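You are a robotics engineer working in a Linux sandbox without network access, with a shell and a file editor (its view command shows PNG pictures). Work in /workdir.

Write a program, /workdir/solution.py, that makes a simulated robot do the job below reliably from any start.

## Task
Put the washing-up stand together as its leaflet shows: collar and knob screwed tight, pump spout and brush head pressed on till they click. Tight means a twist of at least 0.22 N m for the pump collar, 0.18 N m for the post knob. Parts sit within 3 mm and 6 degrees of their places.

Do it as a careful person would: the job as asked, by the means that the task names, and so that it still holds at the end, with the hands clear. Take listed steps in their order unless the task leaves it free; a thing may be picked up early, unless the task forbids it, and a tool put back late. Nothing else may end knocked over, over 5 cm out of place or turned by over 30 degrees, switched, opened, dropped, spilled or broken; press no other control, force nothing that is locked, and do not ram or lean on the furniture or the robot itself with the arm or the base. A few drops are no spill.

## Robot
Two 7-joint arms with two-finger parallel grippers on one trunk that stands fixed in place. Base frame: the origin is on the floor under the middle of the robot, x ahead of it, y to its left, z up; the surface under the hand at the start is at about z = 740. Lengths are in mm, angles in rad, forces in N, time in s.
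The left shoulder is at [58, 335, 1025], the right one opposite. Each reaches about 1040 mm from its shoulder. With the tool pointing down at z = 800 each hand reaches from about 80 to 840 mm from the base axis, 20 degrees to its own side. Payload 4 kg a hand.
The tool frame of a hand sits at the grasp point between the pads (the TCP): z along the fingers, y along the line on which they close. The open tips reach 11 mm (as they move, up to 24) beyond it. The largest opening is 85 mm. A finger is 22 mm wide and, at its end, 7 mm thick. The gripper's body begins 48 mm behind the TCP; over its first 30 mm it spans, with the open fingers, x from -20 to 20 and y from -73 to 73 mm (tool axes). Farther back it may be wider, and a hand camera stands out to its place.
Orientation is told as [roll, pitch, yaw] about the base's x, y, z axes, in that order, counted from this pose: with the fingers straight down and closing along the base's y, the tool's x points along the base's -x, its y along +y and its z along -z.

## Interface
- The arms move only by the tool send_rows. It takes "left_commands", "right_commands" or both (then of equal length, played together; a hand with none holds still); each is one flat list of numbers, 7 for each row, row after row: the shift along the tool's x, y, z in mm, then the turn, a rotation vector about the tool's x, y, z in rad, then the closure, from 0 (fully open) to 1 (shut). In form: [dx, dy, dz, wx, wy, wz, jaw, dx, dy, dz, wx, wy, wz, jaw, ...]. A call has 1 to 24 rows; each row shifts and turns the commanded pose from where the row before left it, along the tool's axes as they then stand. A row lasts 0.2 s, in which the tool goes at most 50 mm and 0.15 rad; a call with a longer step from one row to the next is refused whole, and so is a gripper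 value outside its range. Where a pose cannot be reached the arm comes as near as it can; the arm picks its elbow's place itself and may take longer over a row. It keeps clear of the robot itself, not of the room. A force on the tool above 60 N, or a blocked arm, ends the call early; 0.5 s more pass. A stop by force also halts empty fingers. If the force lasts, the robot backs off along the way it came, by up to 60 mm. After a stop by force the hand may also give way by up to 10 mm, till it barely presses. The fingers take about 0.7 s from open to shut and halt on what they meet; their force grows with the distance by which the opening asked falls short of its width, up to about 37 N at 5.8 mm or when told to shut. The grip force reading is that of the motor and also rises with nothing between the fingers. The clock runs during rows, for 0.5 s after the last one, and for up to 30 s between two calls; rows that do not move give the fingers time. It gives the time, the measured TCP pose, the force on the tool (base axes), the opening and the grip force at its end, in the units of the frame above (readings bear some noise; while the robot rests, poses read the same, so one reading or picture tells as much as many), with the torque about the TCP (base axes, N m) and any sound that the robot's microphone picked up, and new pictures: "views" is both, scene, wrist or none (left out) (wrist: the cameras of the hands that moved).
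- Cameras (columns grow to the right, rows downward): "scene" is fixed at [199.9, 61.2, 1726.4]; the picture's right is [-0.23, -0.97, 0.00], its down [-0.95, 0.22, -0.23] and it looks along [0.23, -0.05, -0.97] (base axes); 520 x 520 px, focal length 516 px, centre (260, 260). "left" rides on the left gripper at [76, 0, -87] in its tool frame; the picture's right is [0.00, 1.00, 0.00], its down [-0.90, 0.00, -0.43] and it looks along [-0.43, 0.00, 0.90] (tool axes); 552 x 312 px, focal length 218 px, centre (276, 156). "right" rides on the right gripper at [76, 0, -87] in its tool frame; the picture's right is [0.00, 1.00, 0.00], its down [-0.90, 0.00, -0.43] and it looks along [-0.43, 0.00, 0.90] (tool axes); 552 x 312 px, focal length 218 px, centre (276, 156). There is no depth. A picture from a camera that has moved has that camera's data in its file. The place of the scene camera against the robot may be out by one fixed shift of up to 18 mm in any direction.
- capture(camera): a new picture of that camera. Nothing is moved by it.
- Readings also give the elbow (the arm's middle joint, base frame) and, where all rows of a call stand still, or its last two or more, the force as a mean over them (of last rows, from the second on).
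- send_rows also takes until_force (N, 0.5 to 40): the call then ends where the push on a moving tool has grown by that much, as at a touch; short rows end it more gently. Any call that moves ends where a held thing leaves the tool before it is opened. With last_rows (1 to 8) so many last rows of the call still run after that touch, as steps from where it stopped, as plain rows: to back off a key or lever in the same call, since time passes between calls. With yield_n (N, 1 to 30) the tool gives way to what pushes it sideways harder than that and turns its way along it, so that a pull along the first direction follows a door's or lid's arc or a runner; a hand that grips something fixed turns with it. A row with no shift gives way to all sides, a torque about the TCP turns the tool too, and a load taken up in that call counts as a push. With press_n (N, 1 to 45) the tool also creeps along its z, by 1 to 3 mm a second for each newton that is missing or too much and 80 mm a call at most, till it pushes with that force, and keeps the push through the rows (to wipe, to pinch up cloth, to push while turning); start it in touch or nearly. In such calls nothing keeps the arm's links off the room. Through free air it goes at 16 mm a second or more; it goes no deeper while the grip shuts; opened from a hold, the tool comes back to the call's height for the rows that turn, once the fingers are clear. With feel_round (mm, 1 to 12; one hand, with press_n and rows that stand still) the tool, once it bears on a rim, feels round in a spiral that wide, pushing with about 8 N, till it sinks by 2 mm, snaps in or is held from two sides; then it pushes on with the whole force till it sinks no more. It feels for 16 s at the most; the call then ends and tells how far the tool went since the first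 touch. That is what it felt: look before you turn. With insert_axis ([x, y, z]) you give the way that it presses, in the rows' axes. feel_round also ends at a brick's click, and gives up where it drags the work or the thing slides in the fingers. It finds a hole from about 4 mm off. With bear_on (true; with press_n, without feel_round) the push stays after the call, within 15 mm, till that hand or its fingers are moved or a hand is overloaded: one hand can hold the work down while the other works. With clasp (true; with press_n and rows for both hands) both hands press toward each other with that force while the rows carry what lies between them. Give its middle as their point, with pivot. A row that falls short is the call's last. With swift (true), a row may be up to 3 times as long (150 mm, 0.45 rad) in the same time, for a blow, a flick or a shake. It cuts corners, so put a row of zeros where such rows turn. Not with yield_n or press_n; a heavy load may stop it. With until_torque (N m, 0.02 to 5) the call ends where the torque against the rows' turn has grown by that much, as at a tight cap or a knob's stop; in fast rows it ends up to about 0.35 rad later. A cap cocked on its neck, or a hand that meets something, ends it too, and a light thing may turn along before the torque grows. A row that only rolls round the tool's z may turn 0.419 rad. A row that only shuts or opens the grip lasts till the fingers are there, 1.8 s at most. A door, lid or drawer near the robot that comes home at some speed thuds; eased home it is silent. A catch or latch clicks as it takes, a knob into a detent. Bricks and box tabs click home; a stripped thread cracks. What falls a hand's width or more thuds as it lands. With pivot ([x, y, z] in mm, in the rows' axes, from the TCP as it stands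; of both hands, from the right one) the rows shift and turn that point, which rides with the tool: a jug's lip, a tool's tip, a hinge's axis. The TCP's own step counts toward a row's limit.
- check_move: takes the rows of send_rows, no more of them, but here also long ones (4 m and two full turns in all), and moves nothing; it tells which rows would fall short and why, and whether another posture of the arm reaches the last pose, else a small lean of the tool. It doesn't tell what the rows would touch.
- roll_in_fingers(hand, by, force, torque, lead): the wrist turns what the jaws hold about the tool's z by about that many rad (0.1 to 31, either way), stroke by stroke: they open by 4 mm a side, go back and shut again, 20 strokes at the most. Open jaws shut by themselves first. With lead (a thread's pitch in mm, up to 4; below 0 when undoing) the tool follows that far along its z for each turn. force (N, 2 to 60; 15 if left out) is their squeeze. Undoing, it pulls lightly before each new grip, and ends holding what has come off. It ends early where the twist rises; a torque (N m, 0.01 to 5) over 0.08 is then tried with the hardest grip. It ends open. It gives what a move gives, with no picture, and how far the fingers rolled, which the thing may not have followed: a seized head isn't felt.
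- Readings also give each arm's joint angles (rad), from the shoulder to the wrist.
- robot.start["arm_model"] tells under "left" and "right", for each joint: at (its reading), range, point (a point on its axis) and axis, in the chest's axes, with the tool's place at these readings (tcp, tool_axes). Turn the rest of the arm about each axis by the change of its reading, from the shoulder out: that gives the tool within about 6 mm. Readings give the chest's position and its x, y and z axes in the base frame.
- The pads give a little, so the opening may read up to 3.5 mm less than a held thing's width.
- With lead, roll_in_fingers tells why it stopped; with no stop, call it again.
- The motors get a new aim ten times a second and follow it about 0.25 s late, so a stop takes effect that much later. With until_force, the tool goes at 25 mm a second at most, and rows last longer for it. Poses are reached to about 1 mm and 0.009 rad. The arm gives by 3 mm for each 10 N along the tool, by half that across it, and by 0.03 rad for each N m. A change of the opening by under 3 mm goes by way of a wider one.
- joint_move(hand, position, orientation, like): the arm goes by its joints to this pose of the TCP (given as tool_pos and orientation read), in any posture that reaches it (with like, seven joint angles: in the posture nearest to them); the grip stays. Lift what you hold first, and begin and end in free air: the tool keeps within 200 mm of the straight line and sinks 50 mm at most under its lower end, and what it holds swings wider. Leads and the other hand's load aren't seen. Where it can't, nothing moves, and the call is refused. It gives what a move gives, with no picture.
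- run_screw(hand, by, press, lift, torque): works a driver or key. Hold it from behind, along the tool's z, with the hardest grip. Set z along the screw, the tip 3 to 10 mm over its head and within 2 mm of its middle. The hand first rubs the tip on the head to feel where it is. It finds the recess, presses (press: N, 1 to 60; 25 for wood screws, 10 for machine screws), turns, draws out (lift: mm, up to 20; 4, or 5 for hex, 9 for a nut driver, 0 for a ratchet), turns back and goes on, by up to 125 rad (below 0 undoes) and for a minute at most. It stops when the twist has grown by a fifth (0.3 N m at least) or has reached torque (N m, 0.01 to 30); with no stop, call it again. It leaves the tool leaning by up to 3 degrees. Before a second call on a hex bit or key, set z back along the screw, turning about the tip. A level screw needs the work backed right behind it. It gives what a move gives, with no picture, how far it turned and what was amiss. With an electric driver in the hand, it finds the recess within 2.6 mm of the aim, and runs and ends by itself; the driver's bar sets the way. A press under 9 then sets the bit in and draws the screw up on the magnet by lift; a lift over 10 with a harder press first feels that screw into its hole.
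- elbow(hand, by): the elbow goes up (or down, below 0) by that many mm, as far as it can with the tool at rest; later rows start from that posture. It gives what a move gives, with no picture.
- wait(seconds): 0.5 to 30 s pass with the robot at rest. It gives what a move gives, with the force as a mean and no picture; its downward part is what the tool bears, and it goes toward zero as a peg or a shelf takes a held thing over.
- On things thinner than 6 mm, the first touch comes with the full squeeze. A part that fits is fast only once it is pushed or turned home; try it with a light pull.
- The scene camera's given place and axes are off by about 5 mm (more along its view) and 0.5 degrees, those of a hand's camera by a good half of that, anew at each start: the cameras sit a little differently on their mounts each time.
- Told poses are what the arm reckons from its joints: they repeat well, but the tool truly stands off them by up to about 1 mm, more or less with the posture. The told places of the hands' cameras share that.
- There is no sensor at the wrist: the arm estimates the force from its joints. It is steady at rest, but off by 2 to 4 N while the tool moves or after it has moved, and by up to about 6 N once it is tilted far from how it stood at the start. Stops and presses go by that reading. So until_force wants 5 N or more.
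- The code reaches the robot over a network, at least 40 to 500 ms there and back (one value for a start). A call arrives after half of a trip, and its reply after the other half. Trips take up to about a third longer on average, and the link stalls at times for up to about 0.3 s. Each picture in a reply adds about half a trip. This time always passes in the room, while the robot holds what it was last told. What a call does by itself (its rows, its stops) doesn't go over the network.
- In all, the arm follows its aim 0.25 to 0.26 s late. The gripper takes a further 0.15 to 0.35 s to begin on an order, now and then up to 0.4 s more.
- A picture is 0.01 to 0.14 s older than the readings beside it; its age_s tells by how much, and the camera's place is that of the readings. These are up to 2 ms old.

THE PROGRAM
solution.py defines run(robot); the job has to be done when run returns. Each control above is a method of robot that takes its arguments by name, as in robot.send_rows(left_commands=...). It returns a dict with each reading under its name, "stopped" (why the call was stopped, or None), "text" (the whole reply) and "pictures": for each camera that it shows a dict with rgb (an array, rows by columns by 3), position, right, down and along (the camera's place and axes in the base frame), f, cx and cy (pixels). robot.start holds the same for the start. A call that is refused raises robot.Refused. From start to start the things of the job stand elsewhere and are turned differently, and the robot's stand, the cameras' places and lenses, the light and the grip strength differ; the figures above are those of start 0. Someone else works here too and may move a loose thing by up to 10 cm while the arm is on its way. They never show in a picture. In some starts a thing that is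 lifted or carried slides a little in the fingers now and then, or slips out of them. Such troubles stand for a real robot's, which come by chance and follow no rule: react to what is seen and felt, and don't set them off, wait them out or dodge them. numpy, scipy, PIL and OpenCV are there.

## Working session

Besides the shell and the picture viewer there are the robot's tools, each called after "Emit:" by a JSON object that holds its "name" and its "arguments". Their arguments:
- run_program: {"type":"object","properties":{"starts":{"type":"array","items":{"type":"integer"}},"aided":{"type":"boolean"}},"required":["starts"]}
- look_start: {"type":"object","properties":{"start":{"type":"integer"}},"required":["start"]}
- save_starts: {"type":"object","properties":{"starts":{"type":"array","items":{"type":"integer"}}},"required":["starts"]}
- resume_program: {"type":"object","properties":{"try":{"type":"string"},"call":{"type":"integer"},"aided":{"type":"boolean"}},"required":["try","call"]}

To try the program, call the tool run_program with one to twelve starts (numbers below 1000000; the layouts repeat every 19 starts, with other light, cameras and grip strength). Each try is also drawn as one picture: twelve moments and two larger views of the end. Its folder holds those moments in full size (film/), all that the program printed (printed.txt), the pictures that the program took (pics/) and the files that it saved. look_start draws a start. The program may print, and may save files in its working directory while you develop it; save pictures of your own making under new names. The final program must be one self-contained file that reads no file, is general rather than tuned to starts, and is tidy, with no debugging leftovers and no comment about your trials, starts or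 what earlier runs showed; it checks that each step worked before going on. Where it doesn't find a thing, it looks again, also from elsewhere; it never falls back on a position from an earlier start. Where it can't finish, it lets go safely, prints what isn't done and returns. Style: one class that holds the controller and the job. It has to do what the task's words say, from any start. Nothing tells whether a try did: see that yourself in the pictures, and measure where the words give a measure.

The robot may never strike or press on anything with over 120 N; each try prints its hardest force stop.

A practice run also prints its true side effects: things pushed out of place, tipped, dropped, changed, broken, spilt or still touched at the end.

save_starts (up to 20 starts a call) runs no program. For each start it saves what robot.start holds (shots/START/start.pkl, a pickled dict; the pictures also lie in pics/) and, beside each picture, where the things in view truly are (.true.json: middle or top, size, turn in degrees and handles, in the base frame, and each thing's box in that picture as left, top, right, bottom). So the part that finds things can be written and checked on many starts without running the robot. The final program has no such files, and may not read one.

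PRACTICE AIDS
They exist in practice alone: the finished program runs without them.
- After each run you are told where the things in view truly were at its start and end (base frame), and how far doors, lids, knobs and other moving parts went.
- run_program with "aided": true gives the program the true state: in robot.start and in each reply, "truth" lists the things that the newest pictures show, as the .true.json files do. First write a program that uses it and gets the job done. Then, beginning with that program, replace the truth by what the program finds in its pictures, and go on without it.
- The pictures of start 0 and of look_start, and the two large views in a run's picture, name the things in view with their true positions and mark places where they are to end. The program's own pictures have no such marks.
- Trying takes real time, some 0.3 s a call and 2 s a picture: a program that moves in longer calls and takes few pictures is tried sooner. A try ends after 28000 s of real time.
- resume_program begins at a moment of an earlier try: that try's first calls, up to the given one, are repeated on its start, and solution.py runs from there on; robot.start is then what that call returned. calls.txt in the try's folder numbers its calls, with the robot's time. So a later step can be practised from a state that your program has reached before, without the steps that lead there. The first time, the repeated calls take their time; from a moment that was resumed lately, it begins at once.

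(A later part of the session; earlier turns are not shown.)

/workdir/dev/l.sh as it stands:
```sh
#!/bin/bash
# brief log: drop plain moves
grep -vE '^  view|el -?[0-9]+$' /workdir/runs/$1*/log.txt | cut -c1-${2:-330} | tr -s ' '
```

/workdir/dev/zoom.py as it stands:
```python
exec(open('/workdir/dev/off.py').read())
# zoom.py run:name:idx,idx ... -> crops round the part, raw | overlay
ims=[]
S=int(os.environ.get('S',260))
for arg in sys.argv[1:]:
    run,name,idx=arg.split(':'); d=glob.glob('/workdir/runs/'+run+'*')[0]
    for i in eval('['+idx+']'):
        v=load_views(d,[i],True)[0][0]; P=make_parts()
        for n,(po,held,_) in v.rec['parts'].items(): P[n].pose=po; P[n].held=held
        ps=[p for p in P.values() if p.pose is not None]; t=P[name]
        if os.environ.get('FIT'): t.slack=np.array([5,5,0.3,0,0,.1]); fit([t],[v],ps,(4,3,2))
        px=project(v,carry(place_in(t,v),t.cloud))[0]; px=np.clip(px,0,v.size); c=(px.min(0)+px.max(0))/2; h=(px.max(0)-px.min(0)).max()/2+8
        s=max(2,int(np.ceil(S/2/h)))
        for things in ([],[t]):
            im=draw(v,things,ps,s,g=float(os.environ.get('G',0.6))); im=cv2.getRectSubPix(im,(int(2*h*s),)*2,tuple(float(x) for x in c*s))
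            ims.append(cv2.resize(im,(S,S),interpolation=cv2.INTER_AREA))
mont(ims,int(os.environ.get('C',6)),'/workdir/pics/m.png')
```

Emit:
{"name": "run_program", "arguments": {"starts": [38,41,44,45,46,47,49,50,51,52,53,56], "aided": true}}

```text
start 38: the program ran to its end; ended at 1123 s after 480 calls; force stops 0; side effects: none; picture: runs/019_start38/film.png
truly, at the start (base frame, mm): stand base middle [516.0, 54.0, 753.0], turned -90.0 degrees; soap flask middle [506.0, 309.0, 787.0], turned 169.0 degrees; pump insert middle [516.0, -165.0, 798.0], turned -91.0 degrees; sponge grid middle [385.0, 175.0, 748.0], turned -154.0 degrees; brush pot middle [626.0, -131.0, 761.0], turned 124.0 degrees; brush handle middle [644.0, -211.0, 801.0], turned -10.0 degrees; square post middle [515.0, -221.0, 867.0], turned -91.0 degrees; cloth bar middle [411.0, -69.0, 753.0], turned -97.0 degrees; pump collar middle [622.0, 328.0, 748.0], turned -6.0 degrees; pump spout middle [391.0, 299.0, 752.0], turned 85.0 degrees; brush head middle [337.0, -44.0, 758.0], turned 32.0 degrees; post knob middle [661.0, -44.0, 749.0], turned -98.0 degrees; packing block middle [516.0, -193.0, 775.0], turned -91.0 degrees
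truly, at the end (base frame, mm): stand base middle [516.0, 54.0, 753.0], turned -90.0 degrees; soap flask middle [504.0, 139.0, 799.0], turned -179.0 degrees; sponge grid middle [492.0, 53.0, 768.0], turned -90.0 degrees; brush pot middle [503.0, -31.0, 773.0], turned 113.0 degrees; brush handle middle [504.0, -31.0, 820.0], turned 9.0 degrees; square post middle [552.0, 54.0, 843.0], turned -1.0 degrees; cloth bar middle [552.0, 54.0, 929.0], turned -91.0 degrees; pump collar middle [504.0, 139.0, 844.0], turned -22.0 degrees; pump spout middle [491.0, 139.0, 876.0], turned -90.0 degrees; brush head middle [504.0, -31.0, 889.0], turned 44.0 degrees; post knob middle [552.0, 54.0, 937.0], turned -73.0 degrees
The stand is assembled.

start 41: the program ran to its end; ended at 1142 s after 501 calls; force stops 0; side effects: none; picture: runs/019_start41/film.png
truly, at the start (base frame, mm): stand base middle [512.0, 57.0, 753.0], turned -92.0 degrees; soap flask middle [635.0, 155.0, 787.0], turned 19.0 degrees; pump insert middle [655.0, -129.0, 798.0], turned -70.0 degrees; sponge grid middle [453.0, 330.0, 748.0], turned -78.0 degrees; brush pot middle [527.0, -323.0, 761.0], turned -57.0 degrees; brush handle middle [374.0, -255.0, 801.0], turned -25.0 degrees; square post middle [674.0, -181.0, 867.0], turned -70.0 degrees; cloth bar middle [378.0, 99.0, 753.0], turned -112.0 degrees; pump collar middle [620.0, -33.0, 748.0], turned -62.0 degrees; pump spout middle [576.0, 305.0, 752.0], turned -137.0 degrees; brush head middle [445.0, -178.0, 758.0], turned 57.0 degrees; post knob middle [363.0, 263.0, 749.0], turned -24.0 degrees; packing block middle [665.0, -155.0, 775.0], turned -70.0 degrees; link piece middle [645.0, -295.0, 747.0], turned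 -90.0 degrees; power block middle [715.0, -297.0, 751.0], turned -90.0 degrees; link piece middle [785.0, -300.0, 747.0], turned -90.0 degrees
truly, at the end (base frame, mm): stand base middle [512.0, 57.0, 753.0], turned -92.0 degrees; soap flask middle [504.0, 142.0, 799.0], turned -2.0 degrees; sponge grid middle [488.0, 59.0, 768.0], turned -92.0 degrees; brush pot middle [495.0, -27.0, 773.0], turned -23.0 degrees; brush handle middle [496.0, -26.0, 820.0], turned -2.0 degrees; square post middle [548.0, 56.0, 843.0], turned -3.0 degrees; cloth bar middle [549.0, 55.0, 929.0], turned -93.0 degrees; pump collar middle [504.0, 142.0, 844.0], turned -49.0 degrees; pump spout middle [492.0, 143.0, 876.0], turned -93.0 degrees; brush head middle [496.0, -26.0, 888.0], turned 73.0 degrees; post knob middle [548.0, 56.0, 937.0], turned -140.0 degrees
The stand is assembled.

start 44: the program ran to its end; ended at 457 s after 207 calls; force stops 0; side effects: none; picture: runs/019_start44/film.png
truly, at the start (base frame, mm): stand base middle [431.0, 43.0, 753.0], turned -92.0 degrees; soap flask middle [553.0, 339.0, 787.0], turned 87.0 degrees; pump insert middle [524.0, -129.0, 750.0], turned -60.0 degrees; sponge grid middle [395.0, 342.0, 748.0], turned 151.0 degrees; brush pot middle [342.0, -203.0, 761.0], turned -71.0 degrees; brush handle middle [554.0, 97.0, 801.0], turned 77.0 degrees; square post middle [474.0, -237.0, 867.0], turned -101.0 degrees; cloth bar middle [262.0, -192.0, 753.0], turned 95.0 degrees; pump collar middle [315.0, 136.0, 748.0], turned 171.0 degrees; pump spout middle [346.0, 218.0, 752.0], turned -6.0 degrees; brush head middle [301.0, 52.0, 758.0], turned 30.0 degrees; post knob middle [432.0, 249.0, 749.0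], turned -172.0 degrees; packing block middle [479.0, -210.0, 775.0], turned -101.0 degrees; link piece middle [545.0, -295.0, 747.0], turned -90.0 degrees; stand leaflet middle [715.0, 41.0, 873.0], turned -93.0 degrees; power block middle [615.0, -297.0, 751.0], turned -90.0 degrees
truly, at the end (base frame, mm): stand base middle [431.0, 43.0, 753.0], turned -92.0 degrees; soap flask middle [422.0, 129.0, 799.0], turned 88.0 degrees; pump insert middle [286.0, -42.0, 750.0], turned 92.0 degrees; sponge grid middle [407.0, 44.0, 768.0], turned 88.0 degrees; brush pot middle [415.0, -42.0, 773.0], turned -57.0 degrees; brush handle middle [554.0, 97.0, 801.0], turned 77.0 degrees; square post middle [474.0, -238.0, 867.0], turned -101.0 degrees; cloth bar middle [262.0, -192.0, 753.0], turned 95.0 degrees; pump collar middle [315.0, 136.0, 748.0], turned 171.0 degrees; pump spout middle [346.0, 218.0, 752.0], turned -6.0 degrees; brush head middle [301.0, 52.0, 758.0], turned 30.0 degrees; post knob middle [432.0, 249.0, 749.0], turned -172.0 degrees
Stopped: the right hand does not get there. Not done: insert, handle, collar, spout, head, post, bar, knob

start 45: the program ran to its end; ended at 1186 s after 511 calls; force stops 0; side effects: none; picture: runs/019_start45/film.png
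truly, at the start (base frame, mm): stand base middle [427.0, 79.0, 753.0], turned -88.0 degrees; soap flask middle [563.0, 63.0, 787.0], turned -161.0 degrees; pump insert middle [548.0, -72.0, 750.0], turned -21.0 degrees; sponge grid middle [548.0, 319.0, 748.0], turned -88.0 degrees; brush pot middle [316.0, -87.0, 761.0], turned 157.0 degrees; brush handle middle [324.0, 60.0, 801.0], turned -120.0 degrees; square post middle [495.0, -148.0, 867.0], turned -108.0 degrees; cloth bar middle [368.0, 299.0, 753.0], turned -93.0 degrees; pump collar middle [280.0, 210.0, 748.0], turned 91.0 degrees; pump spout middle [285.0, 118.0, 752.0], turned 100.0 degrees; brush head middle [397.0, -320.0, 758.0], turned -153.0 degrees; post knob middle [293.0, -175.0, 749.0], turned -33.0 degrees; packing block middle [504.0, -121.0, 775.0], turned -108.0 degrees; link piece middle [545.0, -295.0, 747.0], turned -90.0 degrees; stand leaflet middle [734.0, 56.0, 873.0], turned -97.0 degrees; power block middle [615.0, -297.0, 751.0], turned -90.0 degrees
truly, at the end (base frame, mm): stand base middle [427.0, 79.0, 753.0], turned -88.0 degrees; soap flask middle [412.0, 163.0, 799.0], turned -177.0 degrees; sponge grid middle [403.0, 78.0, 768.0], turned -88.0 degrees; brush pot middle [416.0, -7.0, 773.0], turned 155.0 degrees; brush handle middle [416.0, -7.0, 820.0], turned -110.0 degrees; square post middle [463.0, 80.0, 843.0], turned -91.0 degrees; cloth bar middle [463.0, 80.0, 929.0], turned 89.0 degrees; pump collar middle [412.0, 163.0, 844.0], turned 129.0 degrees; pump spout middle [400.0, 163.0, 876.0], turned -89.0 degrees; brush head middle [416.0, -7.0, 888.0], turned -115.0 degrees; post knob middle [463.0, 80.0, 937.0], turned -59.0 degrees
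The stand is assembled.

start 46: the program ran to its end; ended at 1128 s after 499 calls; force stops 0; side effects: none; picture: runs/019_start46/film.png
truly, at the start (base frame, mm): stand base middle [422.0, 124.0, 753.0], turned -91.0 degrees; soap flask middle [548.0, 79.0, 787.0], turned 131.0 degrees; pump insert middle [563.0, -98.0, 798.0], turned -87.0 degrees; sponge grid middle [300.0, 340.0, 748.0], turned -132.0 degrees; brush pot middle [278.0, 120.0, 761.0], turned -34.0 degrees; brush handle middle [370.0, -141.0, 801.0], turned 107.0 degrees; square post middle [565.0, -154.0, 867.0], turned -87.0 degrees; cloth bar middle [280.0, -94.0, 753.0], turned 62.0 degrees; pump collar middle [561.0, 253.0, 748.0], turned 172.0 degrees; pump spout middle [550.0, 314.0, 752.0], turned -106.0 degrees; brush head middle [443.0, -194.0, 758.0], turned 104.0 degrees; post knob middle [271.0, 227.0, 749.0], turned 104.0 degrees; packing block middle [564.0, -126.0, 775.0], turned -87.0 degrees; link piece middle [545.0, -245.0, 747.0], turned -90.0 degrees; power block middle [615.0, -247.0, 751.0], turned -90.0 degrees; stand leaflet middle [732.0, 78.0, 873.0], turned -98.0 degrees
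truly, at the end (base frame, mm): stand base middle [422.0, 124.0, 753.0], turned -91.0 degrees; soap flask middle [412.0, 209.0, 799.0], turned -180.0 degrees; sponge grid middle [398.0, 125.0, 768.0], turned 89.0 degrees; brush pot middle [407.0, 39.0, 773.0], turned -39.0 degrees; brush handle middle [408.0, 39.0, 820.0], turned 126.0 degrees; square post middle [458.0, 123.0, 843.0], turned -2.0 degrees; cloth bar middle [458.0, 123.0, 929.0], turned 88.0 degrees; pump collar middle [412.0, 209.0, 844.0], turned 105.0 degrees; pump spout middle [399.0, 210.0, 876.0], turned -92.0 degrees; brush head middle [408.0, 39.0, 888.0], turned 168.0 degrees; post knob middle [458.0, 123.0, 937.0], turned 127.0 degrees
The stand is assembled.

start 47: the program ran to its end; ended at 1120 s after 477 calls; force stops 0; side effects: none; picture: runs/019_start47/film.png
truly, at the start (base frame, mm): stand base middle [467.0, 109.0, 753.0], turned -89.0 degrees; soap flask middle [322.0, 260.0, 787.0], turned -107.0 degrees; pump insert middle [493.0, -85.0, 798.0], turned -89.0 degrees; sponge grid middle [623.0, 117.0, 748.0], turned -150.0 degrees; brush pot middle [334.0, -113.0, 761.0], turned 73.0 degrees; brush handle middle [286.0, -193.0, 801.0], turned 20.0 degrees; square post middle [495.0, -141.0, 867.0], turned -89.0 degrees; cloth bar middle [370.0, 35.0, 753.0], turned -90.0 degrees; pump collar middle [532.0, 319.0, 748.0], turned -131.0 degrees; pump spout middle [329.0, 142.0, 752.0], turned -4.0 degrees; brush head middle [373.0, -188.0, 758.0], turned 17.0 degrees; post knob middle [295.0, 21.0, 749.0], turned 43.0 degrees; packing block middle [494.0, -113.0, 775.0], turned -89.0 degrees; link piece middle [595.0, -245.0, 747.0], turned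 -90.0 degrees; power block middle [665.0, -247.0, 751.0], turned -90.0 degrees
truly, at the end (base frame, mm): stand base middle [467.0, 109.0, 753.0], turned -89.0 degrees; soap flask middle [454.0, 194.0, 799.0], turned -88.0 degrees; sponge grid middle [443.0, 108.0, 768.0], turned 91.0 degrees; brush pot middle [455.0, 23.0, 773.0], turned 108.0 degrees; brush handle middle [455.0, 23.0, 820.0], turned 29.0 degrees; square post middle [503.0, 109.0, 843.0], turned 1.0 degrees; cloth bar middle [503.0, 109.0, 929.0], turned -90.0 degrees; pump collar middle [454.0, 194.0, 844.0], turned -177.0 degrees; pump spout middle [442.0, 194.0, 876.0], turned -91.0 degrees; brush head middle [455.0, 23.0, 888.0], turned 31.0 degrees; post knob middle [503.0, 109.0, 937.0], turned -50.0 degrees
The stand is assembled.

start 49: the program ran to its end; ended at 1070 s after 471 calls; force stops 0; side effects: none; picture: runs/019_start49/film.png
truly, at the start (base frame, mm): stand base middle [610.0, 74.0, 753.0], turned -90.0 degrees; soap flask middle [501.0, 262.0, 787.0], turned -14.0 degrees; pump insert middle [610.0, -125.0, 798.0], turned -112.0 degrees; sponge grid middle [363.0, 31.0, 748.0], turned -45.0 degrees; brush pot middle [451.0, -54.0, 761.0], turned 90.0 degrees; brush handle middle [337.0, -138.0, 801.0], turned -87.0 degrees; square post middle [589.0, -177.0, 867.0], turned -112.0 degrees; cloth bar middle [502.0, 76.0, 753.0], turned -104.0 degrees; pump collar middle [406.0, 335.0, 748.0], turned 134.0 degrees; pump spout middle [381.0, 206.0, 752.0], turned -153.0 degrees; brush head middle [409.0, -141.0, 758.0], turned -52.0 degrees; post knob middle [515.0, -64.0, 749.0], turned 15.0 degrees; packing block middle [599.0, -151.0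, 775.0], turned -112.0 degrees; link piece middle [645.0, -295.0, 747.0], turned -90.0 degrees
truly, at the end (base frame, mm): stand base middle [610.0, 74.0, 753.0], turned -90.0 degrees; soap flask middle [598.0, 159.0, 799.0], turned 1.0 degrees; sponge grid middle [586.0, 73.0, 768.0], turned -90.0 degrees; brush pot middle [596.0, -11.0, 773.0], turned 119.0 degrees; brush handle middle [597.0, -11.0, 820.0], turned -58.0 degrees; square post middle [646.0, 74.0, 843.0], turned -90.0 degrees; cloth bar middle [645.0, 74.0, 929.0], turned -91.0 degrees; pump collar middle [598.0, 159.0, 844.0], turned 124.0 degrees; pump spout middle [586.0, 158.0, 876.0], turned -90.0 degrees; brush head middle [597.0, -11.0, 888.0], turned -53.0 degrees; post knob middle [646.0, 74.0, 937.0], turned 75.0 degrees
The stand is assembled.

start 50: the program ran to its end; ended at 1181 s after 477 calls; force stops 0; side effects: none; picture: runs/019_start50/film.png
truly, at the start (base frame, mm): stand base middle [528.0, 56.0, 753.0], turned -91.0 degrees; soap flask middle [654.0, -2.0, 787.0], turned -78.0 degrees; pump insert middle [636.0, -101.0, 798.0], turned -73.0 degrees; sponge grid middle [413.0, 139.0, 748.0], turned -79.0 degrees; brush pot middle [431.0, -125.0, 761.0], turned 83.0 degrees; brush handle middle [413.0, -257.0, 801.0], turned -75.0 degrees; square post middle [653.0, -155.0, 867.0], turned -73.0 degrees; cloth bar middle [379.0, -24.0, 753.0], turned -137.0 degrees; pump collar middle [647.0, 152.0, 748.0], turned -151.0 degrees; pump spout middle [335.0, 247.0, 752.0], turned -129.0 degrees; brush head middle [496.0, -193.0, 758.0], turned 75.0 degrees; post knob middle [494.0, -117.0, 749.0], turned 50.0 degrees; packing block middle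 [645.0, -128.0, 775.0], turned -73.0 degrees; link piece middle [645.0, -295.0, 747.0], turned -90.0 degrees; stand leaflet middle [826.0, 86.0, 873.0], turned -88.0 degrees; power block middle [715.0, -297.0, 751.0], turned -90.0 degrees
truly, at the end (base frame, mm): stand base middle [528.0, 56.0, 753.0], turned -91.0 degrees; soap flask middle [518.0, 141.0, 799.0], turned -90.0 degrees; sponge grid middle [504.0, 57.0, 768.0], turned -92.0 degrees; brush pot middle [512.0, -28.0, 773.0], turned 118.0 degrees; brush handle middle [513.0, -28.0, 820.0], turned -58.0 degrees; square post middle [564.0, 55.0, 843.0], turned -2.0 degrees; cloth bar middle [564.0, 55.0, 929.0], turned -93.0 degrees; pump collar middle [518.0, 141.0, 844.0], turned -164.0 degrees; pump spout middle [505.0, 142.0, 876.0], turned -91.0 degrees; brush head middle [513.0, -28.0, 888.0], turned 70.0 degrees; post knob middle [564.0, 55.0, 937.0], turned 14.0 degrees
The stand is assembled.

start 51: the program ran to its end; ended at 805 s after 353 calls; force stops 0; side effects: none; picture: runs/019_start51/film.png
truly, at the start (base frame, mm): stand base middle [566.0, 133.0, 753.0], turned -86.0 degrees; soap flask middle [567.0, 349.0, 787.0], turned -1.0 degrees; pump insert middle [482.0, -32.0, 750.0], turned -105.0 degrees; sponge grid middle [301.0, 252.0, 748.0], turned 83.0 degrees; brush pot middle [445.0, -107.0, 761.0], turned 149.0 degrees; brush handle middle [452.0, -176.0, 801.0], turned -144.0 degrees; square post middle [549.0, -131.0, 867.0], turned -95.0 degrees; cloth bar middle [334.0, 33.0, 753.0], turned -120.0 degrees; pump collar middle [387.0, 180.0, 748.0], turned -167.0 degrees; pump spout middle [464.0, 486.0, 752.0], turned -34.0 degrees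; brush head middle [299.0, -85.0, 758.0], turned -4.0 degrees; post knob middle [311.0, 345.0, 749.0], turned -179.0 degrees; packing block middle [551.0, -103.0, 775.0], turned -95.0 degrees; link piece middle [595.0, -195.0, 747.0], turned -90.0 degrees; power block middle [665.0, -197.0, 751.0], turned -90.0 degrees
truly, at the end (base frame, mm): stand base middle [566.0, 133.0, 753.0], turned -86.0 degrees; soap flask middle [549.0, 217.0, 799.0], turned 4.0 degrees; pump insert middle [548.0, 217.0, 822.0], turned -130.0 degrees; sponge grid middle [542.0, 132.0, 768.0], turned 94.0 degrees; brush pot middle [558.0, 47.0, 773.0], turned 139.0 degrees; brush handle middle [558.0, 48.0, 820.0], turned -80.0 degrees; square post middle [549.0, -131.0, 867.0], turned -95.0 degrees; cloth bar middle [334.0, 33.0, 753.0], turned -120.0 degrees; pump collar middle [549.0, 217.0, 844.0], turned -117.0 degrees; pump spout middle [536.0, 216.0, 876.0], turned -88.0 degrees; brush head middle [299.0, -85.0, 758.0], turned -4.0 degrees; post knob middle [311.0, 345.0, 749.0], turned -179.0 degrees
Stopped: the left hand does not get there. Not done: head, post, bar, knob

start 52: the program ran to its end; ended at 1178 s after 490 calls; force stops 0; side effects: none; picture: runs/019_start52/film.png
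truly, at the start (base frame, mm): stand base middle [575.0, 33.0, 753.0], turned 92.0 degrees; soap flask middle [510.0, 282.0, 787.0], turned 105.0 degrees; pump insert middle [560.0, -150.0, 798.0], turned -77.0 degrees; sponge grid middle [368.0, 91.0, 748.0], turned -86.0 degrees; brush pot middle [470.0, -234.0, 761.0], turned 40.0 degrees; brush handle middle [460.0, -126.0, 801.0], turned -172.0 degrees; square post middle [572.0, -204.0, 867.0], turned -77.0 degrees; cloth bar middle [450.0, 46.0, 753.0], turned -83.0 degrees; pump collar middle [667.0, 316.0, 748.0], turned 56.0 degrees; pump spout middle [372.0, 209.0, 752.0], turned -141.0 degrees; brush head middle [475.0, -310.0, 758.0], turned 170.0 degrees; post knob middle [345.0, -119.0, 749.0], turned -78.0 degrees; packing block middle [566.0, -177.0, 775.0], turned -77.0 degrees; stand leaflet middle [778.0, 6.0, 873.0], turned -86.0 degrees; link piece middle [645.0, -295.0, 747.0], turned -90.0 degrees
truly, at the end (base frame, mm): stand base middle [575.0, 33.0, 753.0], turned 92.0 degrees; soap flask middle [590.0, -52.0, 799.0], turned 3.0 degrees; pump insert middle [591.0, -52.0, 822.0], turned -80.0 degrees; sponge grid middle [599.0, 34.0, 768.0], turned -88.0 degrees; brush pot middle [587.0, 119.0, 773.0], turned 22.0 degrees; brush handle middle [587.0, 118.0, 820.0], turned -127.0 degrees; square post middle [539.0, 32.0, 843.0], turned 0.0 degrees; cloth bar middle [539.0, 32.0, 929.0], turned -90.0 degrees; pump collar middle [590.0, -52.0, 844.0], turned 36.0 degrees; pump spout middle [603.0, -51.0, 876.0], turned 92.0 degrees; brush head middle [587.0, 118.0, 888.0], turned 147.0 degrees; post knob middle [539.0, 32.0, 937.0], turned -172.0 degrees
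The stand is assembled.

start 53: the program ran to its end; ended at 754 s after 403 calls; force stops 0; side effects: none; picture: runs/019_start53/film.png
truly, at the start (base frame, mm): stand base middle [477.0, 54.0, 753.0], turned 79.0 degrees; soap flask middle [531.0, 344.0, 787.0], turned -114.0 degrees; pump insert middle [570.0, -153.0, 798.0], turned -88.0 degrees; sponge grid middle [457.0, -163.0, 748.0], turned 107.0 degrees; brush pot middle [304.0, -40.0, 761.0], turned 154.0 degrees; brush handle middle [390.0, -281.0, 801.0], turned -127.0 degrees; square post middle [573.0, -209.0, 867.0], turned -88.0 degrees; cloth bar middle [365.0, -20.0, 753.0], turned -90.0 degrees; pump collar middle [311.0, 162.0, 748.0], turned 49.0 degrees; pump spout middle [465.0, 246.0, 752.0], turned -65.0 degrees; brush head middle [368.0, -213.0, 758.0], turned -57.0 degrees; post knob middle [280.0, -132.0, 749.0], turned -40.0 degrees; packing block middle [572.0, -181.0, 775.0], turned -88.0 degrees; link piece middle [595.0, -295.0, 747.0], turned -90.0 degrees; stand leaflet middle [773.0, -8.0, 873.0], turned -83.0 degrees; power block middle [665.0, -297.0, 751.0], turned -90.0 degrees
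truly, at the end (base frame, mm): stand base middle [478.0, 54.0, 753.0], turned 79.0 degrees; soap flask middle [474.0, -32.0, 799.0], turned -101.0 degrees; pump insert middle [474.0, -31.0, 822.0], turned -112.0 degrees; sponge grid middle [501.0, 49.0, 768.0], turned 79.0 degrees; brush pot middle [507.0, 135.0, 773.0], turned -180.0 degrees; brush handle middle [508.0, 136.0, 820.0], turned -90.0 degrees; square post middle [573.0, -209.0, 867.0], turned -88.0 degrees; cloth bar middle [365.0, -20.0, 753.0], turned -90.0 degrees; pump collar middle [340.0, 215.0, 748.0], turned -89.0 degrees; pump spout middle [465.0, 246.0, 752.0], turned -65.0 degrees; brush head middle [368.0, -213.0, 758.0], turned -57.0 degrees; post knob middle [280.0, -132.0, 749.0], turned -40.0 degrees
Stopped: the collar does not go into its place. Not done: collar, spout, head, post, bar, knob

start 56: the program ran to its end; ended at 1236 s after 496 calls; force stops 0; side effects: none; picture: runs/019_start56/film.png
truly, at the start (base frame, mm): stand base middle [429.0, 60.0, 753.0], turned -93.0 degrees; soap flask middle [551.0, 77.0, 787.0], turned 122.0 degrees; pump insert middle [528.0, -130.0, 750.0], turned 176.0 degrees; sponge grid middle [332.0, 267.0, 748.0], turned -21.0 degrees; brush pot middle [321.0, -275.0, 761.0], turned 157.0 degrees; brush handle middle [604.0, -238.0, 801.0], turned -108.0 degrees; square post middle [461.0, -262.0, 867.0], turned -80.0 degrees; cloth bar middle [325.0, -8.0, 753.0], turned -83.0 degrees; pump collar middle [288.0, 156.0, 748.0], turned -39.0 degrees; pump spout middle [538.0, 340.0, 752.0], turned 124.0 degrees; brush head middle [356.0, -155.0, 758.0], turned 124.0 degrees; post knob middle [371.0, 343.0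, 749.0], turned 156.0 degrees; packing block middle [455.0, -234.0, 775.0], turned -80.0 degrees; stand leaflet middle [706.0, 31.0, 873.0], turned -88.0 degrees; link piece middle [545.0, -295.0, 747.0], turned -90.0 degrees; power block middle [615.0, -297.0, 751.0], turned -90.0 degrees
truly, at the end (base frame, mm): stand base middle [429.0, 60.0, 753.0], turned -93.0 degrees; soap flask middle [422.0, 145.0, 799.0], turned 178.0 degrees; sponge grid middle [405.0, 60.0, 768.0], turned -93.0 degrees; brush pot middle [412.0, -25.0, 773.0], turned -174.0 degrees; brush handle middle [413.0, -25.0, 820.0], turned -75.0 degrees; square post middle [465.0, 58.0, 843.0], turned -2.0 degrees; cloth bar middle [465.0, 58.0, 929.0], turned -93.0 degrees; pump collar middle [422.0, 145.0, 844.0], turned -7.0 degrees; pump spout middle [410.0, 146.0, 876.0], turned -93.0 degrees; brush head middle [413.0, -25.0, 888.0], turned 144.0 degrees; post knob middle [465.0, 58.0, 937.0], turned 54.0 degrees
The stand is assembled.
```

```bash
cd /workdir; for d in runs/019_*; do echo "== $d"; grep -E 'FAILED|FIND|NOT IN|False|heard|stopped' $d/log.txt | grep -v 'twist at the wrist rose to' | sed -E 's/\|[^|]*\|[^F]*F/| F/' | cut -c1-200 | tr -s ' '; done
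```

```text
== runs/019_start38
 #162 316s r 5r press_n=7.4 feel_round=3 | F -1 -1 1 Tz 0.29 g 46.0 el -149 the right tool went since the first touch: [0.1, -0.2, -11.2] stopped in row 5 (right hand): it sank and bears again, or i
 #307 658s l 10r press_n=8.6 | F -1 2 6 Tz 0.15 g 23.6 el 264 heard: snap
 #340 714s r 8r press_n=13.2 | F -2 0 9 Tz 0.16 g 42.0 el -211 heard: snap
== runs/019_start41
measure flask False [22, 23] 0.43[-5.9 0.9 0.1] at [640.4 152.3 787. ] y86.2 l0.0 | err [ 5.4 -2.7 0. ] y19.0 l0
FIND AGAIN flask at [640.4 152.3 787. ] y86.2 l0.0 | err [ 5.4 -2.7 0. ] y19.0 l0
 #316 662s l 8r press_n=11.5 | F -3 2 12 Tz -0.01 g 24.0 el 244 heard: snap
 #347 713s r 8r press_n=12.6 | F 1 0 12 Tz 0.0 g 41.9 el -194 heard: snap
measure handle False [81, 82] 0.47[-0. -0.2 0. ] at [495.7 -26.2 820.2] y27.4 l0.6 | err [-0.3 -0.2 0.2] y-2.0 l0
measure knob False [97, 98] 0.41[ 0.5 -0.3 0. ] at [362.4 262.8 749.5] y14.5 l0.0 | err [-18.6 -87.2 0.5] y-24.0 l0
FIND AGAIN knob at [362.4 262.8 749.5] y14.5 l0.0 | err [-18.6 -87.2 0.5] y-24.0 l0
== runs/019_start44
== runs/019_start45
 #117 241s l 17r | F 0 -4 1 Tz 0.09 g 0.0 el 350 stopped in row 8 (left hand): the held thing left the tool; the commanded pose is now the measured one
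FIND AGAIN grid at [523.6 261.9 875.9] y92.1 l0.1 | err [ 33.6 -25.1 127.9] y24.0 l180
 #340 718s r 10r press_n=7.4 | F 0 -2 6 Tz -0.03 g 23.7 el -56 heard: snap
 #371 766s r 8r press_n=13.8 | F 0 -1 14 Tz -0.17 g 42.1 el -168 heard: snap
== runs/019_start46
measure flask False [22, 23] 0.36[ 6.4 -0.1 -0.1] at [543.7 86. 787. ] y-1.2 l0.0 | err [-4.3 7. -0. ] y131.0 l0
FIND AGAIN flask at [543.7 86. 787. ] y-1.2 l0.0 | err [-4.3 7. -0. ] y131.0 l0
 #324 664s l 8r press_n=13.7 | F -4 2 12 Tz 0.01 g 24.1 el 290 heard: snap
 #356 714s r 8r press_n=14.2 | F -1 3 14 Tz 0.13 g 42.0 el -170 heard: snap
== runs/019_start47
 #305 649s r 8r press_n=13.2 | F -3 -2 13 Tz -0.01 g 24.1 el -36 heard: snap
 #338 706s l 8r press_n=13.9 | F 0 1 13 Tz -0.02 g 42.0 el 200 heard: snap
== runs/019_start49
 #300 619s l 10r press_n=7.3 | F -3 0 7 Tz 0.11 g 23.5 el 228 heard: snap
 #331 667s r 8r press_n=13.5 | F -2 -2 13 Tz 0.08 g 41.6 el -198 heard: snap
== runs/019_start50
 #306 698s l 8r press_n=12.3 | F -6 2 12 Tz -0.02 g 23.5 el 230 heard: snap
 #337 752s r 8r press_n=12.2 | F -1 1 11 Tz 0.01 g 41.2 el -201 heard: snap
== runs/019_start51
 #81 205s l 16r | F 1 0 0 Tz 0.19 g 76.3 el 542 the left upper arm leant on something, up to 63 N hardest press of base, trunk or arm so far: 62 N stopped in row 16 (left hand): the arm was blocked 
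 #108 254s l 5r press_n=4.8 feel_round=3 | F 2 -1 -1 Tz 0.12 g 52.1 el 355 the left tool went since the first touch: [-1.1, 0.0, -11.5] hardest press of base, trunk or arm so far: 62 N stopped in ro
 #331 766s l 8r press_n=13.9 | F -6 0 16 Tz 0.01 g 23.6 el 362 heard: snap hardest press of base, trunk or arm so far: 62 N
== runs/019_start52
measure flask False [22, 23] 0.42[ 6. 0.5 -0.2] at [504.3 279.8 787. ] y81.2 l0.0 | err [-5.7 -2.2 -0. ] y105.0 l0
FIND AGAIN flask at [504.3 279.8 787. ] y81.2 l0.0 | err [-5.7 -2.2 -0. ] y105.0 l0
 #323 710s r 9r press_n=9.6 | F -1 1 6 Tz 0.1 g 24.0 el -151 heard: snap
 #354 764s r 8r press_n=13.0 | F 0 2 11 Tz 0.14 g 41.6 el -104 heard: snap
measure handle False [81, 82] 0.25[ 0.1 -0. 0. ] at [587.7 118.7 820.2] y47.3 l0.2 | err [0.7 0.7 0.2] y-127.0 l0
== runs/019_start53
SINK FAILED grid at [501.6 48.8 777. ] y79.2 l0.9 | err [-1.4 -6.2 6. ] y79.0 l5
FIND AGAIN collar at [311.2 161.5 748. ] y2.8 l0.0 | err [ 8.2 99.5 -0. ] y49.0 l0
TAKE FAILED collar
 #281 504s l 13r | F -1 -3 3 Tz -0.04 g 0.0 el 252 heard: thud stopped in row 8 (left hand): the held thing left the tool; the commanded pose is now the measured one
FIND AGAIN collar at [329.3 33.7 907. ] y-0.4 l0.3 | err [ -3.7 -109.3 159. ] y-92.0 l180
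measure collar False [71, 72] 0.46[-4.9 0.9 -0.1] at [335.9 141.6 748. ] y8.3 l0.0 | err [ 2.9 -1.4 -0. ] y-92.0 l180
FIND AGAIN collar at [335.9 141.6 748. ] y8.3 l0.0 | err [ 2.9 -1.4 -0. ] y-92.0 l180
measure collar* False [78] 0.31[-0.1 -0.2 -0. ] at [336.3 143.6 747.9] y-13.5 l0.1 | err [ 0.3 1.6 -0.1] y-92.0 l180
TAKE FAILED collar
SINK FAILED collar at [471.6 -31.5 857.1] y-10.3 l0.7 | err [0.6 0.5 0.1] y-89.0 l180
SINK FAILED collar at [473.3 -28.9 856.3] y-9.6 l0.3 | err [ 0.3 0.1 -0.7] y-88.0 l180
SINK FAILED collar at [476.3 -32.7 857.3] y-11.2 l0.5 | err [0.3 0.3 0.3] y-89.0 l180
SINK FAILED collar at [474.2 -28.4 857.4] y-10.0 l0.1 | err [0.2 1.6 0.4] y-88.0 l179
== runs/019_start56
measure flask False [22, 23] 0.34[-0.4 -0.1 -0. ] at [543.8 82. 787. ] y5.2 l0.0 | err [-7.2 5. -0. ] y122.0 l0
FIND AGAIN flask at [543.8 82. 787. ] y5.2 l0.0 | err [-7.2 5. -0. ] y122.0 l0
 #326 730s l 10r press_n=8.3 | F -1 -2 8 Tz -0.14 g 23.6 el 217 heard: snap
 #356 780s l 8r press_n=13.6 | F -1 1 12 Tz 0.09 g 41.6 el 163 heard: snap
 #387 840s r 5r press_n=6.1 feel_round=3 | F 0 0 1 Tz 0.15 g 15.9 el -169 the right tool went since the first touch: [-0.4, -1.6, -17.7] stopped in row 5 (right hand): it sank and bears again, or is
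```

```bash
cd /workdir && F() { grep -E "#($2) " runs/019_start$1/log.txt | sed -E 's/ Tz [-0-9.]+//; s/hardest press of base, trunk or arm so far: 62 N//' | cut -c1-${3:-230} | tr -s ' '; }; F 51 '7[6-9]|8[0-6]'; echo; F 51 '30[6-9]|31[0-9]|33[6-9]|34[0-9]|35[0-3]' ; echo; F 44 '19[0-9]|20[0-7]'; for d in runs/019_*; do echo -n "$(grep -oE ' l .* el [0-9]+' $d/log.txt | grep -oE '[0-9]+$' | sort -n | tail -1) "; done; grep -h 'search flask' runs/019_*/log.txt | cut -c1-120 | tr -s ' '
```

```text
 #76 195s l 13r | 568.2 102.8 830.4 | 0.1 0.2 -106.8 F 3 -2 0 g 85.2 el 343
 #77 196s elbow l by=100 | 568.3 103.1 830.6 | 0.1 0.2 -106.8 F 1 -1 -1 g 85.2 el 343 left hand out of reach, approached as far as the arm can: row 1
 #80 200s l 1r | 568.3 103.1 830.5 | 0.1 0.2 -106.8 F 0 -1 -1 g 76.3 el 343
 #81 205s l 16r | 511.8 317.9 887.4 | -1.0 0.4 177.8 F 1 0 0 g 76.3 el 542 the left upper arm leant on something, up to 63 N stopped in row 16 (left hand): the arm was blocked (upper arm on something outside); the commanded pos
 #82 206s l 2r | 511.2 317.9 917.4 | -1.0 0.4 177.8 F 0 1 -1 g 76.3 el 539 
 #83 209s elbow l by=100 | 511.7 318.0 917.3 | -1.0 0.4 177.8 F 0 -2 0 g 76.3 el 388 
 #84 211s l 5r | 509.4 319.9 876.2 | 0.0 -0.2 178.6 F 0 -1 0 g 76.3 el 421 
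 #85 213s elbow l by=100 | 509.7 319.8 876.5 | 0.0 -0.1 178.6 F 0 -1 0 g 76.3 el 348 left hand out of reach, approached as far as the arm can: row 1 
 #86 wait 

 #306 722s l 1r | 548.4 218.6 897.3 | 0.4 -0.2 -124.1 F 0 -2 0 g 47.7 el 349 
 #307 726s l 15r | 438.7 432.6 810.7 | 0.1 -0.2 -141.8 F 1 0 1 g 47.7 el 503 
 #308 728s elbow l by=100 | 438.7 432.8 810.5 | 0.0 0.0 -141.8 F 0 -2 -1 g 47.7 el 447 left hand out of reach, approached as far as the arm can: row 1 
 #309 wait 
 #311 732s l 6r | 471.7 498.8 810.3 | 0.0 0.0 -141.8 F -1 0 0 g 47.7 el 507 
 #312 733s elbow l by=100 | 471.7 498.8 810.5 | 0.0 0.0 -141.8 F 1 -2 -1 g 47.7 el 487 left hand out of reach, approached as far as the arm can: row 1 
 #313 wait 
 #315 738s l 10r until_force=9 | 470.2 497.0 766.1 | 0.0 0.0 -143.8 F -1 -1 -1 g 47.7 el 509 
 #316 740s l 1r | 470.1 497.0 765.9 | 0.0 0.0 -143.8 F 0 1 -2 g 23.6 el 509 
 #317 wait 
 #319 743s l 3r | 469.8 497.6 788.1 | 0.0 0.0 -143.8 F 1 -2 1 g 23.6 el 506 
 #336 wait 
 #338 777s l 6r | 550.6 218.2 927.4 | 0.0 -0.2 163.8 F 0 0 0 g 38.4 el 382 
 #339 779s elbow l by=100 | 550.2 218.5 927.9 | 0.0 -0.1 163.9 F 2 -2 -1 g 38.4 el 338 left hand out of reach, approached as far as the arm can: row 1 
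 #340 wait 
 #342 784s l 1r | 550.1 218.5 927.6 | 0.0 -0.1 163.9 F 0 -2 0 g 66.3 el 338 
 #343 787s l 22r | 338.6 36.8 928.7 | 0.0 0.4 137.8 F 1 0 1 g 66.3 el 342 left hand out of reach, approached as far as the arm can: row 13 (row 13: joint 1 at its end (1 is at the shoulder); short by 8.0 mm and 0.017 rad) 
 #344 788s l 2r | 338.7 37.1 959.0 | -0.1 0.4 137.8 F 0 0 -1 g 66.3 el 347 
 #345 790s elbow l by=100 | 338.8 37.1 958.9 | -0.1 0.4 137.8 F 0 -1 0 g 66.3 el 337 left hand out of reach, approached as far as the arm can: row 1 
 #346 791s l 12r | 331.6 31.6 958.1 | 0.2 0.3 136.5 F 1 -1 -1 g 66.3 el 342 left hand out of reach, approached as far as the arm can: row 2 (row 2: joint 1 at its end (1 is at the shoulder); short by 6.0 mm and 0.017 rad) 
 #347 792s l 2r | 332.0 31.9 988.3 | 0.1 0.4 136.5 F 1 -2 0 g 66.3 el 346 
 #348 794s elbow l by=100 | 332.0 31.8 988.1 | 0.1 0.3 136.5 F 0 -1 0 g 66.3 el 337 left hand out of reach, approached as far as the arm can: row 1 
 #349 795s l 12r | 326.4 26.3 988.8 | 0.3 0.8 135.6 F 0 -1 0 g 66.3 el 340 left hand out of reach, approached as far as the arm can: row 2 (row 2: joint 1 at its end (1 is at the shoulder); short by 9.0 mm and 0.017 rad) 
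 #350 796s l 2r | 326.1 26.6 1018.6 | 0.3 0.9 135.7 F 1 -1 -1 g 66.3 el 344 
 #351 798s elbow l by=100 | 325.6 26.7 1018.8 | 0.2 0.6 135.7 F -1 -2 -2 g 66.3 el 335 left hand out of reach, approached as far as the arm can: row 1 
 #352 803s l 20r | 420.4 369.6 1250.1 | -0.1 0.0 180.0 F 0 -1 0 g 66.3 el 463 
 #353 805s elbow l by=100 | 420.3 369.7 1250.0 | -0.2 0.0 179.9 F 0 -1 0 g 66.3 el 379 left hand out of reach, approached as far as the arm can: row 1 

 #190 411s l 3r | 236.7 -43.0 802.2 | -0.2 10.2 -179.8 F 1 2 -2 g 28.8 el 105
 #191 413s r 1r | 379.5 -519.9 1199.7 | 0.0 0.0 180.0 F -1 0 0 g 39.6 el -348
 #192 416s l 14r | 303.3 103.5 1114.3 | -0.1 6.4 176.1 F 0 1 0 g 28.8 el 340
 #193 420s l 14r | 423.0 368.7 1248.9 | 0.1 -0.2 179.7 F -1 1 -1 g 28.8 el 297
 #194 426s r 23r | 311.4 -206.2 1101.3 | -0.2 -24.9 -61.0 F 0 0 0 g 39.6 el -336
 #195 431s r 22r | 268.3 -12.2 793.7 | -0.5 -40.3 0.3 F -1 -2 -1 g 39.6 el -55
 #196 433s elbow r by=100 | 268.7 -11.3 793.0 | -0.3 -40.2 0.3 F 0 -2 -1 g 39.6 el -53 right hand out of reach, approached as far as the arm can: row 1
 #199 436s r 6r | 205.5 -42.7 803.2 | -0.3 -40.6 0.3 F 0 -3 -1 g 39.6 el -64 right hand out of reach, approached as far as the arm can: row 6 (row 6: the arm would meet the robot's body; short by 10.0 mm and 0.0 rad)
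 #200 438s r 2r | 204.9 -42.7 833.8 | -0.1 -40.5 0.3 F 0 -3 -2 g 39.6 el -98
 #201 439s r 5r | 204.1 -43.8 808.8 | -0.3 -40.6 0.7 F 0 -2 -1 g 39.6 el -70 right hand out of reach, approached as far as the arm can: row 5 (row 5: the arm would meet the robot's body; short by 15.0 mm and 0.0 rad)
 #202 441s r 2r | 203.9 -44.3 838.2 | -0.2 -40.5 0.7 F 0 -2 -1 g 39.6 el -104
 #203 442s r 5r | 203.6 -42.5 803.2 | -0.3 -40.6 0.2 F 0 -3 -3 g 39.6 el -66 right hand out of reach, approached as far as the arm can: row 5 (row 5: the arm would meet the robot's body; short by 10.0 mm and 0.0 rad)
 #204 444s r 2r | 204.3 -43.1 833.8 | -0.2 -40.5 0.2 F 2 -4 -1 g 39.6 el -99
 #205 449s r 22r | 277.4 -240.9 1107.1 | -0.1 -23.8 -72.3 F 0 0 -1 g 39.6 el -364
 #206 454s r 22r | 379.3 -519.7 1200.9 | 0.0 -0.1 179.9 F -1 0 0 g 39.6 el -315
 #207 456s elbow r by=100 | 379.6 -519.0 1201.3 | 0.1 -0.1 180.0 F 0 -1 0 g 39.6 el -347 right hand out of reach, approached as far as the arm can: row 1
370 394 342 379 359 336 358 342 542 335 345 396 search flask True 0.8 at [505.6 308.9 787. ] y79.3 l0.0 | err [-0.4 -0.1 -0. ] y169.0 l0
search flask True 0.47 at [640.4 152.3 787. ] y86.2 l0.0 | err [ 5.4 -2.7 0. ] y19.0 l0
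search flask True 0.84 at [634.7 155. 787. ] y17.8 l0.0 | err [-0.3 0. -0. ] y19.0 l0
search flask True 0.79 at [553. 338.7 787. ] y88.0 l0.0 | err [-0. -0.3 -0. ] y87.0 l0
search flask True 0.47 at [556.4 64. 787. ] y83.0 l0.0 | err [-6.6 1. -0. ] y-161.0 l0
search flask True 0.41 at [543.7 86. 787. ] y-1.2 l0.0 | err [-4.3 7. -0. ] y131.0 l0
search flask True 0.81 at [547.9 79.4 787. ] y41.1 l0.0 | err [-0.1 0.4 -0. ] y131.0 l0
search flask True 0.81 at [322.1 260.5 787. ] y73.4 l0.0 | err [0.1 0.5 0. ] y-107.0 l0
search flask True 0.85 at [500.9 262.7 787. ] y76.5 l0.0 | err [-0.1 0.7 0. ] y-14.0 l0
search flask True 0.78 at [654.4 -3.6 787. ] y11.9 l0.0 | err [ 0.4 -1.6 0. ] y-78.0 l0
search flask True 0.45 at [575.8 350.2 787. ] y-1.4 l0.0 | err [ 8.8 1.2 -0. ] y-1.0 l0
search flask True 0.41 at [504.3 279.8 787. ] y81.2 l0.0 | err [-5.7 -2.2 -0. ] y105.0 l0
search flask True 0.82 at [510.2 282.3 787. ] y14.9 l0.0 | err [ 0.2 0.3 -0. ] y105.0 l0
search flask True 0.85 at [530.5 344.2 787. ] y65.7 l0.0 | err [-0.5 0.2 0. ] y-114.0 l0
search flask True 0.41 at [543.8 82. 787. ] y5.2 l0.0 | err [-7.2 5. -0. ] y122.0 l0
search flask True 0.84 at [550.9 77.2 787. ] y32.4 l0.0 | err [-0.1 0.2 -0. ] y122.0 l0
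```

```bash
cd /workdir && dev/l.sh 019_start45 190 | grep -E 'grid' ; dev/l.sh 019_start53 190 | grep -E 'grid|collar' | head -32; grep -E '#(11[3-7]) ' runs/019_start45/log.txt | cut -c1-90;  grep -E '#(27[89]|28[01]) ' runs/019_start53/log.txt | cut -c1-90; S=240 python3 dev/zoom.py 019_start45:grid:29,30,31,35,36,37 019_start53:collar:76,77,78
```

```text
search grid True 0.95 at [548. 319.1 748. ] y91.5 l0.0 | err [-0. 0.1 0. ] y-88.0 l0
take grid left 8.4 tilt 0 spare 24 to [403. 78. 760.]
measure grid True [29, 30] 0.94[0.4 0.1 0. ] at [548.4 319.1 748. ] y91.8 l0.0 | err [0.4 0.1 0. ] y-88.0 l0
measure grid* True [31] 0.97[-0. -0.3 -0. ] at [548.7 319.2 748. ] y91.6 l0.1 | err [-0.3 0.2 0. ] y-88.0 l0
held grid [ 0.2 -0.25 15.37] [-0. -0.17 -0. ] force 25.8
FIND AGAIN grid at [523.6 261.9 875.9] y92.1 l0.1 | err [ 33.6 -25.1 127.9] y24.0 l180
search grid True 0.97 at [490. 287.2 748. ] y23.9 l0.0 | err [-0. 0.2 -0. ] y24.0 l180
take grid left 8.5 tilt 0 spare 24 to [403. 78. 760.]
measure grid True [35, 36] 0.93[-0.2 0.1 -0.1] at [489.8 287.3 747.9] y23.8 l0.0 | err [-0.2 0.3 -0.1] y24.0 l180
measure grid* True [37] 0.94[ 0. -0.1 -0. ] at [489.7 287.7 747.9] y24.0 l0.0 | err [-0.3 -0.3 -0.1] y24.0 l180
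held grid [ 0.04 -0.13 15.28] [-0. 0. 0.] force 25.6
measure grid* True [38, 39] 0.93[ 0.2 -0. 0. ] 0.93[ 0.1 -0. 0.1] at [402.2 78.2 796. ] y-88.3 l0.1 | err [0.2 0.2 0. ] y-88.0 l180
press grid [8. 1.9] {} left [0.01 0.05 0.28] F [0.8, 2.2, 9.3]
measure grid True [40, 41] 0.95[-0. 0.1 0. ] 0.95[-0.1 0. 0.1] at [402.4 77.8 768. ] y-88.1 l0.0 | err [-0.6 -0.2 0. ] y-88.0 l180
measure grid True [40, 41] 0.95[-0. 0.1 0. ] at [402.4 77.8 768. ] y-88.1 l0.0 | err [-0.6 -0.2 0. ] y-88.0 l180
in_place grid [-0.1 -0. 0. ] [-0. 0. -0.1]
== checkpoint grid call 158 t 302.6
search grid True 0.95 at [ 457.2 -163.1 748. ] y107.4 l0.0 | err [ 0.2 -0.1 0. ] y107.0 l0
search collar True 0.89 at [311.2 161.5 748. ] y2.8 l0.0 | err [ 0.2 -0.5 -0. ] y49.0 l0
take grid left 7.5 tilt 0 spare 24 to [502. 49. 760.]
measure grid True [29, 30] 0.94[-0.6 -0.5 0.1] at [ 456.6 -163.6 748.1] y107.1 l0.0 | err [-0.4 -0.6 0.1] y107.0 l0
measure grid* True [31] 0.96[-0.4 0.1 -0. ] at [ 456.1 -163.4 748.1] y107.2 l0.0 | err [ 0.1 -0.4 0.1] y107.0 l0
held grid [-0.64 0.12 15.49] [-0. 0.11 0. ] force 20.1
measure grid* True [32, 33] 0.34[ 0.6 0.9 -0. ] 0.78[ 5.1 -0. -1.2] at [500.4 43.2 797.5] y79.1 l5.4 | err [-1.6 -5.8 6.5] y79.0 l1
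press grid [8. 2.2] {} left [ 0.52 -0.69 9.35] F [-1.6, 1.4, 9.5]
press grid [8 1] {'feel_round': 3} left [ 1.16 -0.65 9. ] F [-5.6, -1.6, 9.7]
SINK FAILED grid at [501.6 48.8 777. ] y79.2 l0.9 | err [-1.4 -6.2 6. ] y79.0 l5
measure grid* True [35, 36] 0.66[ 0.1 0.2 -0. ] 0.96[-5.3 0.1 7. ] at [500.9 55.9 789.5] y78.9 l6.6 | err [-0.1 -0.1 -0.5] y79.0 l6
press grid [8. 2.] {} left [ 0.26 0.36 -0.41] F [-1.2, 0.7, 7.7]
measure grid True [37, 38] 0.93[-0.3 -0.2 -0. ] 0.93[-0.4 -0.2 0. ] at [500.4 48.8 768. ] y79.0 l0.0 | err [-0.6 -0.2 0. ] y79.0 l0
measure grid True [37, 38] 0.93[-0.3 -0.2 -0. ] at [500.4 48.8 768. ] y79.0 l0.0 | err [-0.6 -0.2 0. ] y79.0 l0
in_place grid [-0.3 0.3 -0. ] [ 0. 0. -0.3]
== checkpoint grid call 152 t 299.7
take collar right 4.3 tilt 0 spare 24 to [475. -31. 836.]
FIND AGAIN collar at [311.2 161.5 748. ] y2.8 l0.0 | err [ 8.2 99.5 -0. ] y49.0 l0
search collar True 0.82 at [302.8 61.9 748. ] y-2.6 l0.0 | err [-0.2 -0.1 -0. ] y49.0 l0
TAKE FAILED collar
take collar left 4.2 tilt 0 spare 24 to [475. -31. 836.]
measure collar True [65, 66] 0.87[-0.3 -0.7 -0.1] at [302.5 61.2 747.9] y-2.6 l0.0 | err [-0.5 -0.8 -0.1] y49.0 l0
measure collar* True [67] 0.82[-0.3 0.1 -0. ] at [302.2 61.1 747.9] y-2.6 l0.1 | err [ 0.2 0.1 -0.1] y49.0 l0
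held collar [ 0.26 0.14 15.86] [ 0. -0.17 -0.28] force 19.3
FIND AGAIN collar at [329.3 33.7 907. ] y-0.4 l0.3 | err [ -3.7 -109.3 159. ] y-92.0 l180
search collar True 0.61 at [335.9 141.6 748. ] y8.3 l0.0 | err [ 2.9 -1.4 -0. ] y-92.0 l180
take collar right 4.2 tilt 0 spare 24 to [475. -31. 836.]
measure collar False [71, 72] 0.46[-4.9 0.9 -0.1] at [335.9 141.6 748. ] y8.3 l0.0 | err [ 2.9 -1.4 -0. ] y-92.0 l180
FIND AGAIN collar at [335.9 141.6 748. ] y8.3 l0.0 | err [ 2.9 -1.4 -0. ] y-92.0 l180
search collar True 0.58 at [334.8 143.6 748. ] y-13.5 l0.0 | err [ 1.8 0.6 -0. ] y-92.0 l180
take collar right 4.1 tilt 0 spare 24 to [475. -31. 836.]
measure collar True [76, 77] 0.52[ 1.1 0.2 -0.1] at [335.9 143.7 747.9] y-13.5 l0.0 | err [ 2.9 0.7 -0.1] y-92.0 l180
  #113 236s  l 1r | 547.8 339.4 769.4 | -0.1 0.2 91.6 F 0 0 1 Tz 0.05 g 48.1 el 376
  #116 239s  l 3r | 547.6 339.0 791.6 | -0.1 0.2 91.6 F 0 -1 1 Tz 0.02 g 48.1 el 377
  #117 241s  l 17r | 521.9 279.3 897.3 | 0.1 0.3 91.9 F 0 -4 1 Tz 0.09 g 0.0 el 350 stoppe
  #280 502s  l 3r | 302.6 60.9 787.7 | -0.1 0.2 162.1 F 0 -2 -1 Tz -0.17 g 38.9 el 193
  #281 504s  l 13r | 329.4 33.7 924.2 | 0.3 0.0 164.3 F -1 -3 3 Tz -0.04 g 0.0 el 252 hear
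```

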